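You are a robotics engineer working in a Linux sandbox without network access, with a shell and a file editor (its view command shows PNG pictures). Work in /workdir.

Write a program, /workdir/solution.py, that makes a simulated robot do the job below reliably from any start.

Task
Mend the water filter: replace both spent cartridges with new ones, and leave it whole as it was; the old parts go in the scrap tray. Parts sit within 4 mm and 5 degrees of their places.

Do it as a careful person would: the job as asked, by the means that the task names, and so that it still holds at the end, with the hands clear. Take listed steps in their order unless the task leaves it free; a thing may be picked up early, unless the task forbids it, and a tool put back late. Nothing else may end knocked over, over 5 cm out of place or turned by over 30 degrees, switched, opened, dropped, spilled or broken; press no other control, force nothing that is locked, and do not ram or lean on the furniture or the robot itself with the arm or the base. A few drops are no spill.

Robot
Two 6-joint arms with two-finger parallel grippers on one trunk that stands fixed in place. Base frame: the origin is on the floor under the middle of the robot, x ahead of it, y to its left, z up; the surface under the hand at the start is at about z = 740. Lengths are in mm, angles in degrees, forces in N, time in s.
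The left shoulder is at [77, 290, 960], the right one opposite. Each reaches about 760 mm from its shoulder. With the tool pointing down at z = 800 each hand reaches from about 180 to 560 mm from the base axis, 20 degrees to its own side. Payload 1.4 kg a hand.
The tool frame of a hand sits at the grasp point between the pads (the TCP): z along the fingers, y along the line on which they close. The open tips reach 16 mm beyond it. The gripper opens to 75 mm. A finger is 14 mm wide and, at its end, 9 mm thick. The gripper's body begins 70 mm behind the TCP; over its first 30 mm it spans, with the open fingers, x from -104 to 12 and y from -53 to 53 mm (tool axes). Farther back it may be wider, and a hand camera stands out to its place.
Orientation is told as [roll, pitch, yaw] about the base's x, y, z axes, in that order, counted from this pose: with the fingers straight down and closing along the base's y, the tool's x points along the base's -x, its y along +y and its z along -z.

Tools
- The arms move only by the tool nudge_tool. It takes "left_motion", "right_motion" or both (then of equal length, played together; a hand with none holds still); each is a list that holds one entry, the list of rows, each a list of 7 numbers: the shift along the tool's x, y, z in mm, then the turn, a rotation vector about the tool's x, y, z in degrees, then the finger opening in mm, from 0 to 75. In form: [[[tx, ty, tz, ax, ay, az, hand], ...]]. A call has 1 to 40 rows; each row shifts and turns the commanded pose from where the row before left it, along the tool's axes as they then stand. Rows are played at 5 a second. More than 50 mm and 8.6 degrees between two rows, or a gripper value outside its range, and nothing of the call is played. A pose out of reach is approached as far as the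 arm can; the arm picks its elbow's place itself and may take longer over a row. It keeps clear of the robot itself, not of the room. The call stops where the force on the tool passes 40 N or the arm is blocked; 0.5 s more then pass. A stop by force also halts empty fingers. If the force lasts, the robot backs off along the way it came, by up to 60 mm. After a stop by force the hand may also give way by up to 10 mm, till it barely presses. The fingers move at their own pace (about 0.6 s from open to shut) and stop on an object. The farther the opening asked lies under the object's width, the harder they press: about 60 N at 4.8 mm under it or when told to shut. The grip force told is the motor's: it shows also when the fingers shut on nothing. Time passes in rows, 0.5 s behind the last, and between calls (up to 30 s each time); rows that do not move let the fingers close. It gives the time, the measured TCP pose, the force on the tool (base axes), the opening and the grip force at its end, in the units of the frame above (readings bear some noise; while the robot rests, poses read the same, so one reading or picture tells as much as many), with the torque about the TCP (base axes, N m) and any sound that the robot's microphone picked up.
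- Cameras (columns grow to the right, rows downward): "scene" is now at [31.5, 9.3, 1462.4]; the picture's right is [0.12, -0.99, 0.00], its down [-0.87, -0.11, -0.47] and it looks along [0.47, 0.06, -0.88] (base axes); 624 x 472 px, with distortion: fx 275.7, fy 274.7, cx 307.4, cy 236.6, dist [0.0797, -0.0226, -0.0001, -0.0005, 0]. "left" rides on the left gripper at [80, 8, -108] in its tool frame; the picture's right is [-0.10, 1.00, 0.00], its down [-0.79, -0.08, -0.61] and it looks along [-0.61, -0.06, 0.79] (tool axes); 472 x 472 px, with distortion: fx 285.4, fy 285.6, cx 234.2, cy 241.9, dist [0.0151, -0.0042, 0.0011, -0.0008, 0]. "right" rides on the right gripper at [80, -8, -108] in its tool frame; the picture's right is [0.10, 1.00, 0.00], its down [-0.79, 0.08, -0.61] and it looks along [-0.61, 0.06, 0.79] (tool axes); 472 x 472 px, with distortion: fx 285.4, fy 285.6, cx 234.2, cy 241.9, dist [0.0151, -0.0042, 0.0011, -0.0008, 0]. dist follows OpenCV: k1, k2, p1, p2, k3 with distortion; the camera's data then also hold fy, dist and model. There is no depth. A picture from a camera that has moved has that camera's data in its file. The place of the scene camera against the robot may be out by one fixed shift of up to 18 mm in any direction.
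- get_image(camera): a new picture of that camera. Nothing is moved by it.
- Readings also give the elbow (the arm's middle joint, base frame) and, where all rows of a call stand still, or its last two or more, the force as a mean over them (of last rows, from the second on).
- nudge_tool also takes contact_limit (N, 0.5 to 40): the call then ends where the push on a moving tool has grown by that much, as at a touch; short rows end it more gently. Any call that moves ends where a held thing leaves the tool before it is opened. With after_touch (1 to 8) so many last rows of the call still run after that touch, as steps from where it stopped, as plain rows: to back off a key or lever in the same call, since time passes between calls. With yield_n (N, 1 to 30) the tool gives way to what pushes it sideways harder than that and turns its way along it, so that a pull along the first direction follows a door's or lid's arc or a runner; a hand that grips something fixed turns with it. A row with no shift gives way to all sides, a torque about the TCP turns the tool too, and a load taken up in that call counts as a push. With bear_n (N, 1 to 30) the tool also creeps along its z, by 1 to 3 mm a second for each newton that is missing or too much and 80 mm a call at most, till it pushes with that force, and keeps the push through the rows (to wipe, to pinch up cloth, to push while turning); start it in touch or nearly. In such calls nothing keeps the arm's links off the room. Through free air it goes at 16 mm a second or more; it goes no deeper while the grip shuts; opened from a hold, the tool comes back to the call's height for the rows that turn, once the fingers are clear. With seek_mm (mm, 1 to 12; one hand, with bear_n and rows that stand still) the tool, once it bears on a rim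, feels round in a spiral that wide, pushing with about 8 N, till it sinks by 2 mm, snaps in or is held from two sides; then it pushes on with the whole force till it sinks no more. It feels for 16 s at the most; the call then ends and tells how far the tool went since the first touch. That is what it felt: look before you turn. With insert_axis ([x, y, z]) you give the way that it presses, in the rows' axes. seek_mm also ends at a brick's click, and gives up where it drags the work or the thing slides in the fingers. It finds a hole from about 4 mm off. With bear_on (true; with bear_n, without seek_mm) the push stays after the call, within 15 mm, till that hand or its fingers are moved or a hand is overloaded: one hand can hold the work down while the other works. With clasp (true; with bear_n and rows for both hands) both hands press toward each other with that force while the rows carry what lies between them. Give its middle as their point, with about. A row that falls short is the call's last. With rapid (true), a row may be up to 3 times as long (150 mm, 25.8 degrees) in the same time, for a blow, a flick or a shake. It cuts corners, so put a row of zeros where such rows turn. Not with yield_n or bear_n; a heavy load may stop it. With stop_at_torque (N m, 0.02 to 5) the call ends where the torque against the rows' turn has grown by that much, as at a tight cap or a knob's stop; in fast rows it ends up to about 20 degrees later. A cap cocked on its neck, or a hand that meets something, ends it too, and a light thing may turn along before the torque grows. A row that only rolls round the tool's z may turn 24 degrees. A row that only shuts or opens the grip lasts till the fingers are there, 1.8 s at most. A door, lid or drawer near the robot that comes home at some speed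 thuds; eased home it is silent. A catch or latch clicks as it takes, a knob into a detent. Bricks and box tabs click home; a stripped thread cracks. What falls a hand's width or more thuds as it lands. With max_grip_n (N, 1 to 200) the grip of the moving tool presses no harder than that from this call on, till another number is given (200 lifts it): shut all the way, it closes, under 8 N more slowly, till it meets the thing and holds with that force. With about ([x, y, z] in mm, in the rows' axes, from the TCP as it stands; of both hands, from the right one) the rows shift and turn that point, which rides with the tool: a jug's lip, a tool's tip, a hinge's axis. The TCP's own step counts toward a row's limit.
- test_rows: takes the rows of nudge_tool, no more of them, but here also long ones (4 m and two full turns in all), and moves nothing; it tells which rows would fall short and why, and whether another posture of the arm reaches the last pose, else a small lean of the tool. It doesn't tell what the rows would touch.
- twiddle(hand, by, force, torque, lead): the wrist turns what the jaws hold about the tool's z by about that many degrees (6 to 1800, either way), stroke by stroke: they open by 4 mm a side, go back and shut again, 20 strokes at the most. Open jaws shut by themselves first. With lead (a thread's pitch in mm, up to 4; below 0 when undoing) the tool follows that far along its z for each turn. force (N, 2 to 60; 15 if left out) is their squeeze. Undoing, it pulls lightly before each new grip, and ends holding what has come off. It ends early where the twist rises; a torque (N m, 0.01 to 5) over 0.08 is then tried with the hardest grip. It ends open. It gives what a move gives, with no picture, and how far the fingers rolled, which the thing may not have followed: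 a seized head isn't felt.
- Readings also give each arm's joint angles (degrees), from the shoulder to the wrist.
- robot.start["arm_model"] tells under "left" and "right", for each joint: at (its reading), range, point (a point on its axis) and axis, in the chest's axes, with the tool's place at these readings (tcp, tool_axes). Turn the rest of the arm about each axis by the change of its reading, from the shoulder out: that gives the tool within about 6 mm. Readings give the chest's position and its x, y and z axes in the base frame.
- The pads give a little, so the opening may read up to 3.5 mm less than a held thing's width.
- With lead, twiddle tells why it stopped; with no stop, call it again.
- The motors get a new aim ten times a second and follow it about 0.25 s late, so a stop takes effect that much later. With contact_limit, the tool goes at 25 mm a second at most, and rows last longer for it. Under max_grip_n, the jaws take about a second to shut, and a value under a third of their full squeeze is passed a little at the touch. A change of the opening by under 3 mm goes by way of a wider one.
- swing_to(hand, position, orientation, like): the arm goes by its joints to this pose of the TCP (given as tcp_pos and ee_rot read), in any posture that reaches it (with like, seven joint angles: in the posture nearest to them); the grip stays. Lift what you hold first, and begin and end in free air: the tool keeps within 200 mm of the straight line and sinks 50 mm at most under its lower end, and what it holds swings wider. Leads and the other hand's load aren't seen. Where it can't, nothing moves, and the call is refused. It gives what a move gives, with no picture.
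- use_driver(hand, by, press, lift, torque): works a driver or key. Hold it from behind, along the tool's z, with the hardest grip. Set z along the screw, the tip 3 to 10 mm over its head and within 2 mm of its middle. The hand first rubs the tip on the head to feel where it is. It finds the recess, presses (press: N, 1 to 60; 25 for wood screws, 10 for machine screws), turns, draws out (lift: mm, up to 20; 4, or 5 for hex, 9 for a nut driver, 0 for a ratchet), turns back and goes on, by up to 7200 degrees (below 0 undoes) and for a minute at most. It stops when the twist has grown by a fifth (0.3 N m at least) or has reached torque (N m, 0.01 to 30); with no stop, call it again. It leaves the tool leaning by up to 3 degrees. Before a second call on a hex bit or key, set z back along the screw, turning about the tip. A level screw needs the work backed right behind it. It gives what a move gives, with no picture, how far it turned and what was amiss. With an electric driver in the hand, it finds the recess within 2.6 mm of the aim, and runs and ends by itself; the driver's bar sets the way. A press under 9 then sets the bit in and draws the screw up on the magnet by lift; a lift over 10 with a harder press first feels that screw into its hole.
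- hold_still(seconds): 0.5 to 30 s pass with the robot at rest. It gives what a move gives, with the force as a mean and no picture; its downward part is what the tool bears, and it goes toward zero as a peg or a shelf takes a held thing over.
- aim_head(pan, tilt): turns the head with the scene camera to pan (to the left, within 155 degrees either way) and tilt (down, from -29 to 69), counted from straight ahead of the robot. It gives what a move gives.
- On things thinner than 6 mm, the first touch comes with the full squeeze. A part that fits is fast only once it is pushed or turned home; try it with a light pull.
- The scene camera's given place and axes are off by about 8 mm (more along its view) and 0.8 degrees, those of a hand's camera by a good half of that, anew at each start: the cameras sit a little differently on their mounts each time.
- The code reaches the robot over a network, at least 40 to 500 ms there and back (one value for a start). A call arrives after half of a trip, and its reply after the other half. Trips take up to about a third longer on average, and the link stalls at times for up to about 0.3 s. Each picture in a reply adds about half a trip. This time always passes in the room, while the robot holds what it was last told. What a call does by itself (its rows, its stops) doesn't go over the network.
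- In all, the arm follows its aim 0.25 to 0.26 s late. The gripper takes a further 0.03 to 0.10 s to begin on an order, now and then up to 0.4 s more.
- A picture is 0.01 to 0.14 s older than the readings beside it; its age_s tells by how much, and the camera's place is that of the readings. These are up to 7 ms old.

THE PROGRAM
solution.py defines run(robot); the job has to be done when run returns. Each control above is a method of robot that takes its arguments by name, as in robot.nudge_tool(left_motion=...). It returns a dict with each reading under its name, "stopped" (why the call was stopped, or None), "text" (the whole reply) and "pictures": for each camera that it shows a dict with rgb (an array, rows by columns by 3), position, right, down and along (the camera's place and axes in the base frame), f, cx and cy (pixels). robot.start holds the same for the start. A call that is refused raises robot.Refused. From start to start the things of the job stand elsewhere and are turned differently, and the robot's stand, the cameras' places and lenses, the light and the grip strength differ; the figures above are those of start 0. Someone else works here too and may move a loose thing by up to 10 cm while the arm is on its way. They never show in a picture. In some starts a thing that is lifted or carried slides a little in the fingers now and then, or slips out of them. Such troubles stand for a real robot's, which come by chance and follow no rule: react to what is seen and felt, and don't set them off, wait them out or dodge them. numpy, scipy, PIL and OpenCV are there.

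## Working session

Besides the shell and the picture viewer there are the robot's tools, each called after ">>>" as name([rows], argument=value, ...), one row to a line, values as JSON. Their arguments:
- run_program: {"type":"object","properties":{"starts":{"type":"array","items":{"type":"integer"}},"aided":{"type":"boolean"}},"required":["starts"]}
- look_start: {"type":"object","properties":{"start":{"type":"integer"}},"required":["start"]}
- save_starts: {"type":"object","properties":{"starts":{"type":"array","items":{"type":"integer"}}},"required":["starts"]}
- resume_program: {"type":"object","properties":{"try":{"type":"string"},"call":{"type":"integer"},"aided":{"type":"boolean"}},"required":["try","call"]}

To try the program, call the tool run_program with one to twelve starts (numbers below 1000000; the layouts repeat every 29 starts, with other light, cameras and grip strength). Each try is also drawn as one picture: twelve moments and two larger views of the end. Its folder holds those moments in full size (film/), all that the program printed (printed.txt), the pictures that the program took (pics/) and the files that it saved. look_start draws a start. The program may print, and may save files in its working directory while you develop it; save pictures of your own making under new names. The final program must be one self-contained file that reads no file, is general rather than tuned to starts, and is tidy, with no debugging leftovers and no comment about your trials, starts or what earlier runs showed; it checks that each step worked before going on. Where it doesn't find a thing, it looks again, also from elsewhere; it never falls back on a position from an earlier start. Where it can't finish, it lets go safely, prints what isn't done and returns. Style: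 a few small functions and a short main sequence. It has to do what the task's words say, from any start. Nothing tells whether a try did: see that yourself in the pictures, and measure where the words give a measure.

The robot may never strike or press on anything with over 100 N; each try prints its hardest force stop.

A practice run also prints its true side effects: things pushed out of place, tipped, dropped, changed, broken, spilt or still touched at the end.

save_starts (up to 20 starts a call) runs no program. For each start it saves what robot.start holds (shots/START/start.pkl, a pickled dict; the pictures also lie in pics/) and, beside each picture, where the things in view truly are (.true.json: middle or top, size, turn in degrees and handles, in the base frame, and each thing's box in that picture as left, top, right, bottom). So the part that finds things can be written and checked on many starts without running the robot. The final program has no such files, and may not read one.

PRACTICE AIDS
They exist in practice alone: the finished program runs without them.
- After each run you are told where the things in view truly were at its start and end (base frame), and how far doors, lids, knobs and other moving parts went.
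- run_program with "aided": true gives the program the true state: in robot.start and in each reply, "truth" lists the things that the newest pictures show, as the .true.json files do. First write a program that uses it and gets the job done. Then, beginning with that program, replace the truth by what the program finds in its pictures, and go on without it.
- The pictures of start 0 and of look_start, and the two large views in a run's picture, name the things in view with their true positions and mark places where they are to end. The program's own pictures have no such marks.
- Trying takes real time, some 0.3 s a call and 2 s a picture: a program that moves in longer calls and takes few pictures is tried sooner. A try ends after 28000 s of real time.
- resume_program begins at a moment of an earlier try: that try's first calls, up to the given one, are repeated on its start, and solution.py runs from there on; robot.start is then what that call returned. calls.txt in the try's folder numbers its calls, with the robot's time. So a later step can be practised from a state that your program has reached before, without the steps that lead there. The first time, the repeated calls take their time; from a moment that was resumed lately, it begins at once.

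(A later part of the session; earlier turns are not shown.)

>>> run_program(starts=[130,131,132,133,134,135,136,137,138,139,140,141], aided=true)

```text
start 130: the program ran to its end; ended at 494 s after 230 calls; force stops 0; side effects: none; picture: runs/033_start130/film.png
truly, at the start (base frame, mm): water filter middle [338.0, -142.0, 828.0], turned -76.0 degrees; filter hood middle [338.0, -120.0, 839.0], turned -76.0 degrees; fresh cartridge middle [459.0, -46.0, 794.0], turned -22.0 degrees; fresh cartridge middle [321.0, 95.0, 794.0], turned 127.0 degrees; spent cartridge middle [328.0, -84.0, 825.0], turned -76.0 degrees; spent cartridge middle [347.0, -156.0, 825.0], turned -76.0 degrees; filter scrap top [385.0, -340.0, 744.0], turned -90.0 degrees; scrap tray middle [385.0, -340.0, 755.0], turned -90.0 degrees; cartridge holder middle [420.0, 100.0, 751.0], turned -90.0 degrees; filter leaflet middle [614.0, -115.0, 873.0], turned -90.0 degrees
truly, at the end (base frame, mm): water filter middle [338.0, -142.0, 828.0], turned -76.0 degrees; filter hood middle [338.0, -119.0, 839.0], turned -76.0 degrees; fresh cartridge middle [329.0, -85.0, 825.0], turned -37.0 degrees; fresh cartridge middle [347.0, -157.0, 825.0], turned 141.0 degrees; spent cartridge middle [445.0, -339.0, 766.0], turned 180.0 degrees; spent cartridge middle [339.0, -327.0, 766.0], turned 0.0 degrees; filter scrap top [385.0, -339.0, 744.0], turned -90.0 degrees; scrap tray middle [385.0, -339.0, 755.0], turned -90.0 degrees

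calls 231 t 494.3 cpu 94

start 131: the program ran to its end; ended at 582 s after 240 calls; force stops 0; side effects: none; picture: runs/033_start131/film.png
truly, at the start (base frame, mm): water filter middle [385.0, -124.0, 828.0], turned -87.0 degrees; filter hood middle [388.0, -103.0, 839.0], turned -87.0 degrees; fresh cartridge middle [512.0, -58.0, 794.0], turned -3.0 degrees; fresh cartridge middle [366.0, 54.0, 794.0], turned 32.0 degrees; spent cartridge middle [386.0, -66.0, 825.0], turned -87.0 degrees; spent cartridge middle [390.0, -139.0, 825.0], turned -87.0 degrees; filter scrap top [435.0, -340.0, 744.0], turned -90.0 degrees; scrap tray middle [435.0, -340.0, 755.0], turned -90.0 degrees; filter leaflet middle [666.0, -100.0, 873.0], turned -90.0 degrees; cartridge holder middle [470.0, 100.0, 751.0], turned -90.0 degrees
truly, at the end (base frame, mm): water filter middle [385.0, -124.0, 828.0], turned -87.0 degrees; filter hood middle [389.0, -104.0, 839.0], turned -87.0 degrees; fresh cartridge middle [390.0, -140.0, 825.0], turned 1.0 degrees; fresh cartridge middle [386.0, -66.0, 825.0], turned 36.0 degrees; spent cartridge middle [495.0, -341.0, 766.0], turned 179.0 degrees; spent cartridge middle [383.0, -327.0, 766.0], turned 179.0 degrees; filter scrap top [435.0, -340.0, 744.0], turned -90.0 degrees; scrap tray middle [435.0, -340.0, 755.0], turned -90.0 degrees

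calls 241 t 582.0 cpu 97

start 132: the program ran to its end; ended at 590 s after 251 calls; force stops 0; side effects: none; picture: runs/033_start132/film.png
truly, at the start (base frame, mm): water filter middle [414.0, -6.0, 828.0], turned -89.0 degrees; filter hood middle [418.0, 16.0, 839.0], turned -89.0 degrees; fresh cartridge middle [584.0, 217.0, 794.0], turned 177.0 degrees; fresh cartridge middle [364.0, 166.0, 794.0], turned 162.0 degrees; spent cartridge middle [417.0, 53.0, 825.0], turned -89.0 degrees; spent cartridge middle [419.0, -21.0, 825.0], turned -89.0 degrees; filter scrap top [435.0, -240.0, 744.0], turned -90.0 degrees; scrap tray middle [435.0, -240.0, 755.0], turned -90.0 degrees; cartridge holder middle [470.0, 200.0, 751.0], turned -90.0 degrees; filter leaflet middle [651.0, -75.0, 873.0], turned -93.0 degrees
truly, at the end (base frame, mm): water filter middle [414.0, -6.0, 828.0], turned -89.0 degrees; filter hood middle [419.0, 17.0, 839.0], turned -89.0 degrees; fresh cartridge middle [417.0, 52.0, 825.0], turned 149.0 degrees; fresh cartridge middle [419.0, -22.0, 825.0], turned 164.0 degrees; spent cartridge middle [487.0, -227.0, 766.0], turned -180.0 degrees; spent cartridge middle [377.0, -228.0, 766.0], turned -180.0 degrees; filter scrap top [435.0, -239.0, 744.0], turned -90.0 degrees; scrap tray middle [435.0, -239.0, 755.0], turned -90.0 degrees; cartridge holder middle [470.0, 200.0, 751.0], turned -90.0 degrees
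truly, parts that move: door lever turns from 0 (shut) to 40 (open) degrees: -0 at the start, -0 to -0 on the way, -0 at the end

calls 252 t 589.3 cpu 102

start 133: the program ran to its end; ended at 1134 s after 418 calls; force stops 0; side effects: none; picture: runs/033_start133/film.png
truly, at the start (base frame, mm): water filter middle [482.0, -112.0, 828.0], turned -63.0 degrees; filter hood middle [476.0, -90.0, 839.0], turned -63.0 degrees; fresh cartridge middle [427.0, 63.0, 794.0], turned 111.0 degrees; fresh cartridge middle [442.0, 138.0, 794.0], turned 174.0 degrees; spent cartridge middle [460.0, -57.0, 825.0], turned -63.0 degrees; spent cartridge middle [493.0, -124.0, 825.0], turned -63.0 degrees; filter scrap top [485.0, -340.0, 744.0], turned -90.0 degrees; scrap tray middle [485.0, -340.0, 755.0], turned -90.0 degrees; filter leaflet middle [714.0, -99.0, 873.0], turned -91.0 degrees
truly, at the end (base frame, mm): water filter middle [481.0, -112.0, 828.0], turned -63.0 degrees; filter hood middle [233.0, -678.0, 770.0], turned -124.0 degrees; fresh cartridge middle [492.0, -124.0, 825.0], turned 49.0 degrees; fresh cartridge middle [458.0, -59.0, 825.0], turned 141.0 degrees; spent cartridge middle [540.0, -331.0, 766.0], turned -1.0 degrees; spent cartridge middle [426.0, -327.0, 766.0], turned 0.0 degrees; filter scrap top [485.0, -340.0, 744.0], turned -90.0 degrees; scrap tray middle [485.0, -340.0, 755.0], turned -90.0 degrees
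truly, parts that move: door lever turns from 0 (shut) to 40 (open) degrees: -0 at the start, -0 to -0 on the way, -0 at the end
Gave up: no hand can take hood. Not done: put the hood back, check the tray.
30 the right arm was stopped; 207 no hand can take hood; 253 no hand can take hood; 299 no hand can take hood; 345 no hand can take hood; 409 no hand can take hood; 411 no hand can take hood; 413 no hand can take hood; 415 no hand can take hood; 417 no hand can take hood;
calls 419 t 1134.2 cpu 352

start 134: the program ran to its end; ended at 578 s after 268 calls; force stops 0; side effects: none; picture: runs/033_start134/film.png
truly, at the start (base frame, mm): water filter middle [380.0, -48.0, 828.0], turned -91.0 degrees; filter hood middle [385.0, -27.0, 839.0], turned -91.0 degrees; fresh cartridge middle [399.0, 174.0, 762.0], turned -123.0 degrees; fresh cartridge middle [280.0, -12.0, 794.0], turned 9.0 degrees; spent cartridge middle [386.0, 10.0, 825.0], turned -91.0 degrees; spent cartridge middle [385.0, -64.0, 825.0], turned -91.0 degrees; filter scrap top [335.0, -240.0, 744.0], turned -90.0 degrees; cartridge holder middle [308.0, 179.0, 751.0], turned -98.0 degrees; scrap tray middle [335.0, -240.0, 755.0], turned -90.0 degrees; filter leaflet middle [567.0, -64.0, 873.0], turned -91.0 degrees
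truly, at the end (base frame, mm): water filter middle [380.0, -48.0, 828.0], turned -91.0 degrees; filter hood middle [385.0, -26.0, 839.0], turned -92.0 degrees; fresh cartridge middle [386.0, 10.0, 825.0], turned -134.0 degrees; fresh cartridge middle [385.0, -64.0, 825.0], turned 24.0 degrees; spent cartridge middle [279.0, -226.0, 766.0], turned 180.0 degrees; spent cartridge middle [378.0, -226.0, 766.0], turned 180.0 degrees; filter scrap top [335.0, -238.0, 744.0], turned -90.0 degrees; scrap tray middle [335.0, -238.0, 755.0], turned -90.0 degrees; cartridge holder middle [308.0, 179.0, 751.0], turned -98.0 degrees; door lever middle [692.0, 511.0, 1021.0], turned to -0.0 degrees (shut 0.0, open 40.0)
truly, parts that move: door lever turns from 0 (shut) to 40 (open) degrees: -0 at the start, -0 to -0 on the way, -0 at the end

calls 269 t 577.5 cpu 114

start 135: the program ran to its end; ended at 328 s after 147 calls; force stops 0; side effects: none; picture: runs/033_start135/film.png
truly, at the start (base frame, mm): water filter middle [436.0, -8.0, 828.0], turned -111.0 degrees; filter hood middle [448.0, 10.0, 839.0], turned -111.0 degrees; fresh cartridge middle [406.0, 241.0, 794.0], turned -30.0 degrees; fresh cartridge middle [365.0, 164.0, 794.0], turned -57.0 degrees; spent cartridge middle [461.0, 45.0, 825.0], turned -111.0 degrees; spent cartridge middle [435.0, -24.0, 825.0], turned -111.0 degrees; filter scrap top [435.0, -240.0, 744.0], turned -90.0 degrees; cartridge holder middle [470.0, 200.0, 751.0], turned -90.0 degrees; scrap tray middle [435.0, -240.0, 755.0], turned -90.0 degrees; filter leaflet middle [664.0, -15.0, 873.0], turned -90.0 degrees
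truly, at the end (base frame, mm): water filter middle [436.0, -8.0, 828.0], turned -111.0 degrees; filter hood middle [561.0, -440.0, 809.0], turned 173.0 degrees; fresh cartridge middle [406.0, 241.0, 794.0], turned -30.0 degrees; fresh cartridge middle [365.0, 164.0, 794.0], turned -57.0 degrees; spent cartridge middle [461.0, 45.0, 825.0], turned -111.0 degrees; spent cartridge middle [432.0, -235.0, 766.0], turned 90.0 degrees; filter scrap top [435.0, -240.0, 744.0], turned -90.0 degrees; scrap tray middle [435.0, -240.0, 755.0], turned -90.0 degrees; cartridge holder middle [470.0, 200.0, 751.0], turned -90.0 degrees
Gave up: no hand can take spent 2. Not done: scrap the second spent cartridge, fit the first new cartridge, fit the second new cartridge, put the hood back, check the tray.
36 the right arm was stopped; 64 the right arm was stopped; 81 spent 1 is not where it was; 146 no hand can take spent 2; 146 no hand can take spent 2; 146 no hand can take spent 2; 146 no hand can take spent 2; 146 no hand can take spent 2; 146 no hand can take spent 2; 146 no hand can take spent 2; 146 no hand can take spent 2; 146 no hand can take spent 2;
calls 148 t 327.7 cpu 66

start 136: the program ran to its end; ended at 570 s after 283 calls; force stops 0; side effects: none; picture: runs/033_start136/film.png
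truly, at the start (base frame, mm): water filter middle [349.0, -59.0, 828.0], turned -96.0 degrees; filter hood middle [356.0, -38.0, 839.0], turned -96.0 degrees; fresh cartridge middle [409.0, 163.0, 762.0], turned 131.0 degrees; fresh cartridge middle [232.0, 15.0, 794.0], turned -4.0 degrees; spent cartridge middle [360.0, -2.0, 825.0], turned -96.0 degrees; spent cartridge middle [352.0, -75.0, 825.0], turned -96.0 degrees; filter scrap top [335.0, -290.0, 744.0], turned -90.0 degrees; scrap tray middle [335.0, -290.0, 755.0], turned -90.0 degrees; cartridge holder middle [334.0, 153.0, 751.0], turned -92.0 degrees; filter leaflet middle [551.0, -56.0, 873.0], turned -84.0 degrees
truly, at the end (base frame, mm): water filter middle [349.0, -59.0, 828.0], turned -96.0 degrees; filter hood middle [356.0, -39.0, 839.0], turned -96.0 degrees; fresh cartridge middle [360.0, 0.0, 825.0], turned 58.0 degrees; fresh cartridge middle [351.0, -75.0, 825.0], turned 50.0 degrees; spent cartridge middle [386.0, -275.0, 766.0], turned 178.0 degrees; spent cartridge middle [278.0, -273.0, 766.0], turned -180.0 degrees; filter scrap top [335.0, -286.0, 744.0], turned -91.0 degrees; scrap tray middle [335.0, -286.0, 755.0], turned -91.0 degrees; cartridge holder middle [332.0, 153.0, 751.0], turned -93.0 degrees; door lever middle [692.0, 461.0, 1021.0], turned to -0.0 degrees (shut 0.0, open 40.0)
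truly, parts that move: door lever turns from 0 (shut) to 40 (open) degrees: -0 at the start, -0 to -0 on the way, -0 at the end

calls 284 t 569.5 cpu 123

start 137: the program ran to its end; ended at 578 s after 287 calls; force stops 0; side effects: none; picture: runs/033_start137/film.png
truly, at the start (base frame, mm): water filter middle [440.0, -13.0, 828.0], turned -58.0 degrees; filter hood middle [433.0, 8.0, 839.0], turned -58.0 degrees; fresh cartridge middle [596.0, 237.0, 762.0], turned -86.0 degrees; fresh cartridge middle [406.0, 192.0, 794.0], turned 40.0 degrees; spent cartridge middle [413.0, 40.0, 825.0], turned -58.0 degrees; spent cartridge middle [452.0, -23.0, 825.0], turned -58.0 degrees; filter scrap top [435.0, -240.0, 744.0], turned -90.0 degrees; scrap tray middle [435.0, -240.0, 755.0], turned -90.0 degrees; filter leaflet middle [669.0, -29.0, 873.0], turned -90.0 degrees; cartridge holder middle [495.0, 204.0, 751.0], turned -87.0 degrees
truly, at the end (base frame, mm): water filter middle [440.0, -13.0, 828.0], turned -58.0 degrees; filter hood middle [434.0, 7.0, 839.0], turned -59.0 degrees; fresh cartridge middle [414.0, 39.0, 825.0], turned -118.0 degrees; fresh cartridge middle [452.0, -24.0, 825.0], turned -4.0 degrees; spent cartridge middle [474.0, -246.0, 766.0], turned 179.0 degrees; spent cartridge middle [384.0, -227.0, 766.0], turned 180.0 degrees; filter scrap top [435.0, -239.0, 744.0], turned -90.0 degrees; scrap tray middle [435.0, -239.0, 755.0], turned -90.0 degrees; cartridge holder middle [495.0, 204.0, 751.0], turned -87.0 degrees
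truly, parts that move: door lever turns from 0 (shut) to 40 (open) degrees: -0 at the start, -0 to -0 on the way, -0 at the end

calls 288 t 578.0 cpu 124

start 138: the program ran to its end; ended at 622 s after 277 calls; force stops 0; side effects: none; picture: runs/033_start138/film.png
truly, at the start (base frame, mm): water filter middle [505.0, 62.0, 828.0], turned -88.0 degrees; filter hood middle [509.0, 84.0, 839.0], turned -88.0 degrees; fresh cartridge middle [605.0, 329.0, 782.0], turned 56.0 degrees; fresh cartridge middle [437.0, 240.0, 794.0], turned 48.0 degrees; spent cartridge middle [507.0, 121.0, 825.0], turned -88.0 degrees; spent cartridge middle [510.0, 47.0, 825.0], turned -88.0 degrees; filter scrap top [485.0, -140.0, 744.0], turned -90.0 degrees; scrap tray middle [485.0, -140.0, 755.0], turned -90.0 degrees; cartridge holder middle [520.0, 300.0, 751.0], turned -90.0 degrees
truly, at the end (base frame, mm): water filter middle [501.0, 61.0, 828.0], turned -85.0 degrees; filter hood middle [504.0, 82.0, 839.0], turned -85.0 degrees; fresh cartridge middle [500.0, 118.0, 825.0], turned -8.0 degrees; fresh cartridge middle [507.0, 46.0, 825.0], turned -8.0 degrees; spent cartridge middle [486.0, -181.0, 766.0], turned -92.0 degrees; spent cartridge middle [465.0, -115.0, 766.0], turned 92.0 degrees; filter scrap top [485.0, -140.0, 744.0], turned -90.0 degrees; cartridge holder middle [520.0, 300.0, 751.0], turned -90.0 degrees
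truly, parts that move: door lever turns from 0 (shut) to 40 (open) degrees: -0 at the start, -0 to -0 on the way, -0 at the end
185 the left arm was stopped;
calls 278 t 622.2 cpu 106

start 139: the program ran to its end; ended at 644 s after 327 calls; force stops 0; side effects: none; picture: runs/033_start139/film.png
truly, at the start (base frame, mm): water filter middle [435.0, 64.0, 828.0], turned -91.0 degrees; filter hood middle [440.0, 86.0, 839.0], turned -91.0 degrees; fresh cartridge middle [551.0, 65.0, 794.0], turned -19.0 degrees; fresh cartridge middle [603.0, 234.0, 783.0], turned -70.0 degrees; spent cartridge middle [441.0, 123.0, 825.0], turned -91.0 degrees; spent cartridge middle [440.0, 49.0, 825.0], turned -91.0 degrees; filter scrap top [485.0, -140.0, 744.0], turned -90.0 degrees; scrap tray middle [485.0, -140.0, 755.0], turned -90.0 degrees; cartridge holder middle [520.0, 300.0, 751.0], turned -90.0 degrees; filter leaflet middle [715.0, 85.0, 873.0], turned -90.0 degrees
truly, at the end (base frame, mm): water filter middle [435.0, 64.0, 828.0], turned -91.0 degrees; filter hood middle [440.0, 84.0, 839.0], turned -91.0 degrees; fresh cartridge middle [440.0, 48.0, 825.0], turned -50.0 degrees; fresh cartridge middle [442.0, 119.0, 826.0], turned -141.0 degrees; spent cartridge middle [507.0, -133.0, 766.0], turned 180.0 degrees; spent cartridge middle [426.0, -128.0, 766.0], turned 179.0 degrees; filter scrap top [485.0, -140.0, 744.0], turned -90.0 degrees; cartridge holder middle [520.0, 300.0, 751.0], turned -90.0 degrees
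253 filter is not where it was;
calls 328 t 643.8 cpu 126

start 140: the program ran to its end; ended at 487 s after 245 calls; force stops 0; side effects: none; picture: runs/033_start140/film.png
truly, at the start (base frame, mm): water filter middle [396.0, -24.0, 828.0], turned -81.0 degrees; filter hood middle [397.0, -2.0, 839.0], turned -81.0 degrees; fresh cartridge middle [512.0, 190.0, 794.0], turned 24.0 degrees; fresh cartridge middle [400.0, 155.0, 794.0], turned 110.0 degrees; spent cartridge middle [391.0, 34.0, 825.0], turned -81.0 degrees; spent cartridge middle [403.0, -39.0, 825.0], turned -81.0 degrees; filter scrap top [435.0, -240.0, 744.0], turned -90.0 degrees; scrap tray middle [435.0, -240.0, 755.0], turned -90.0 degrees; cartridge holder middle [470.0, 200.0, 751.0], turned -90.0 degrees; filter leaflet middle [663.0, -34.0, 873.0], turned -88.0 degrees
truly, at the end (base frame, mm): water filter middle [396.0, -24.0, 828.0], turned -81.0 degrees; filter hood middle [397.0, -1.0, 839.0], turned -81.0 degrees; fresh cartridge middle [391.0, 34.0, 825.0], turned 3.0 degrees; fresh cartridge middle [403.0, -39.0, 825.0], turned 89.0 degrees; spent cartridge middle [495.0, -231.0, 766.0], turned 179.0 degrees; spent cartridge middle [380.0, -225.0, 766.0], turned 178.0 degrees; filter scrap top [435.0, -238.0, 744.0], turned -91.0 degrees; scrap tray middle [435.0, -238.0, 755.0], turned -91.0 degrees; cartridge holder middle [470.0, 200.0, 751.0], turned -90.0 degrees
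truly, parts that move: door lever turns from 0 (shut) to 40 (open) degrees: -0 at the start, -0 to -0 on the way, -0 at the end

calls 246 t 487.4 cpu 96

start 141: the program ran to its end; ended at 571 s after 256 calls; force stops 0; side effects: none; picture: runs/033_start141/film.png
truly, at the start (base frame, mm): water filter middle [347.0, 6.0, 828.0], turned -92.0 degrees; filter hood middle [353.0, 28.0, 839.0], turned -92.0 degrees; fresh cartridge middle [314.0, 287.0, 794.0], turned -128.0 degrees; fresh cartridge middle [451.0, -54.0, 794.0], turned -50.0 degrees; spent cartridge middle [354.0, 65.0, 825.0], turned -92.0 degrees; spent cartridge middle [351.0, -9.0, 825.0], turned -92.0 degrees; filter scrap top [385.0, -190.0, 744.0], turned -90.0 degrees; scrap tray middle [385.0, -190.0, 755.0], turned -90.0 degrees; cartridge holder middle [420.0, 250.0, 751.0], turned -90.0 degrees; filter leaflet middle [613.0, 72.0, 873.0], turned -93.0 degrees
truly, at the end (base frame, mm): water filter middle [347.0, 6.0, 828.0], turned -92.0 degrees; filter hood middle [351.0, 27.0, 839.0], turned -92.0 degrees; fresh cartridge middle [351.0, -9.0, 825.0], turned 97.0 degrees; fresh cartridge middle [354.0, 64.0, 825.0], turned -7.0 degrees; spent cartridge middle [333.0, -176.0, 766.0], turned 180.0 degrees; spent cartridge middle [432.0, -176.0, 766.0], turned 180.0 degrees; filter scrap top [385.0, -189.0, 744.0], turned -90.0 degrees; cartridge holder middle [420.0, 250.0, 751.0], turned -90.0 degrees; scrap tray middle [385.0, -189.0, 755.0], turned -90.0 degrees

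calls 257 t 570.5 cpu 101
```

```bash
cd /workdir && ls && wc -l lib.py src/*.py && cat tr.sh
```

```text
__pycache__
b.sh
ba2.pkl
bench.py
build.sh
dev.py
dev_solution.py
e.py
ed.py
f3.sh
fin.py
fuzz.py
fuzz2.py
fuzz3.py
hb.py
hb.sh
jump.py
lay.py
lib.py
lie.py
lie2.py
lie3.py
mont.py
off.py
old
pics
q.py
r1.py
r2.py
r3.py
res_solution.py
runs
s1.py
s2.py
s3.py
shots
show_truth.py
shp.py
sim.py
sim.sh
sim2.py
slid.py
solution.py
src
start0
sv.py
t1.py
t3.py
t4.py
tr.sh
unseen.py
v
  1628 lib.py
   140 src/p1.py
   121 src/p2.py
   164 src/p3.py
   148 src/p4.py
   240 src/p5.py
    98 src/p6.py
   115 src/p7.py
   381 src/p8.py
   221 src/p9.py
  3256 total
# tr.sh run from to : trace lines by call number
awk -v a=$2 -v b=$3 '$1>=a && $1<=b' runs/$1/trace.txt | sed -E 's/ +/ /g; s/\[ /[/g' | cut -c1-${4:-190}
```

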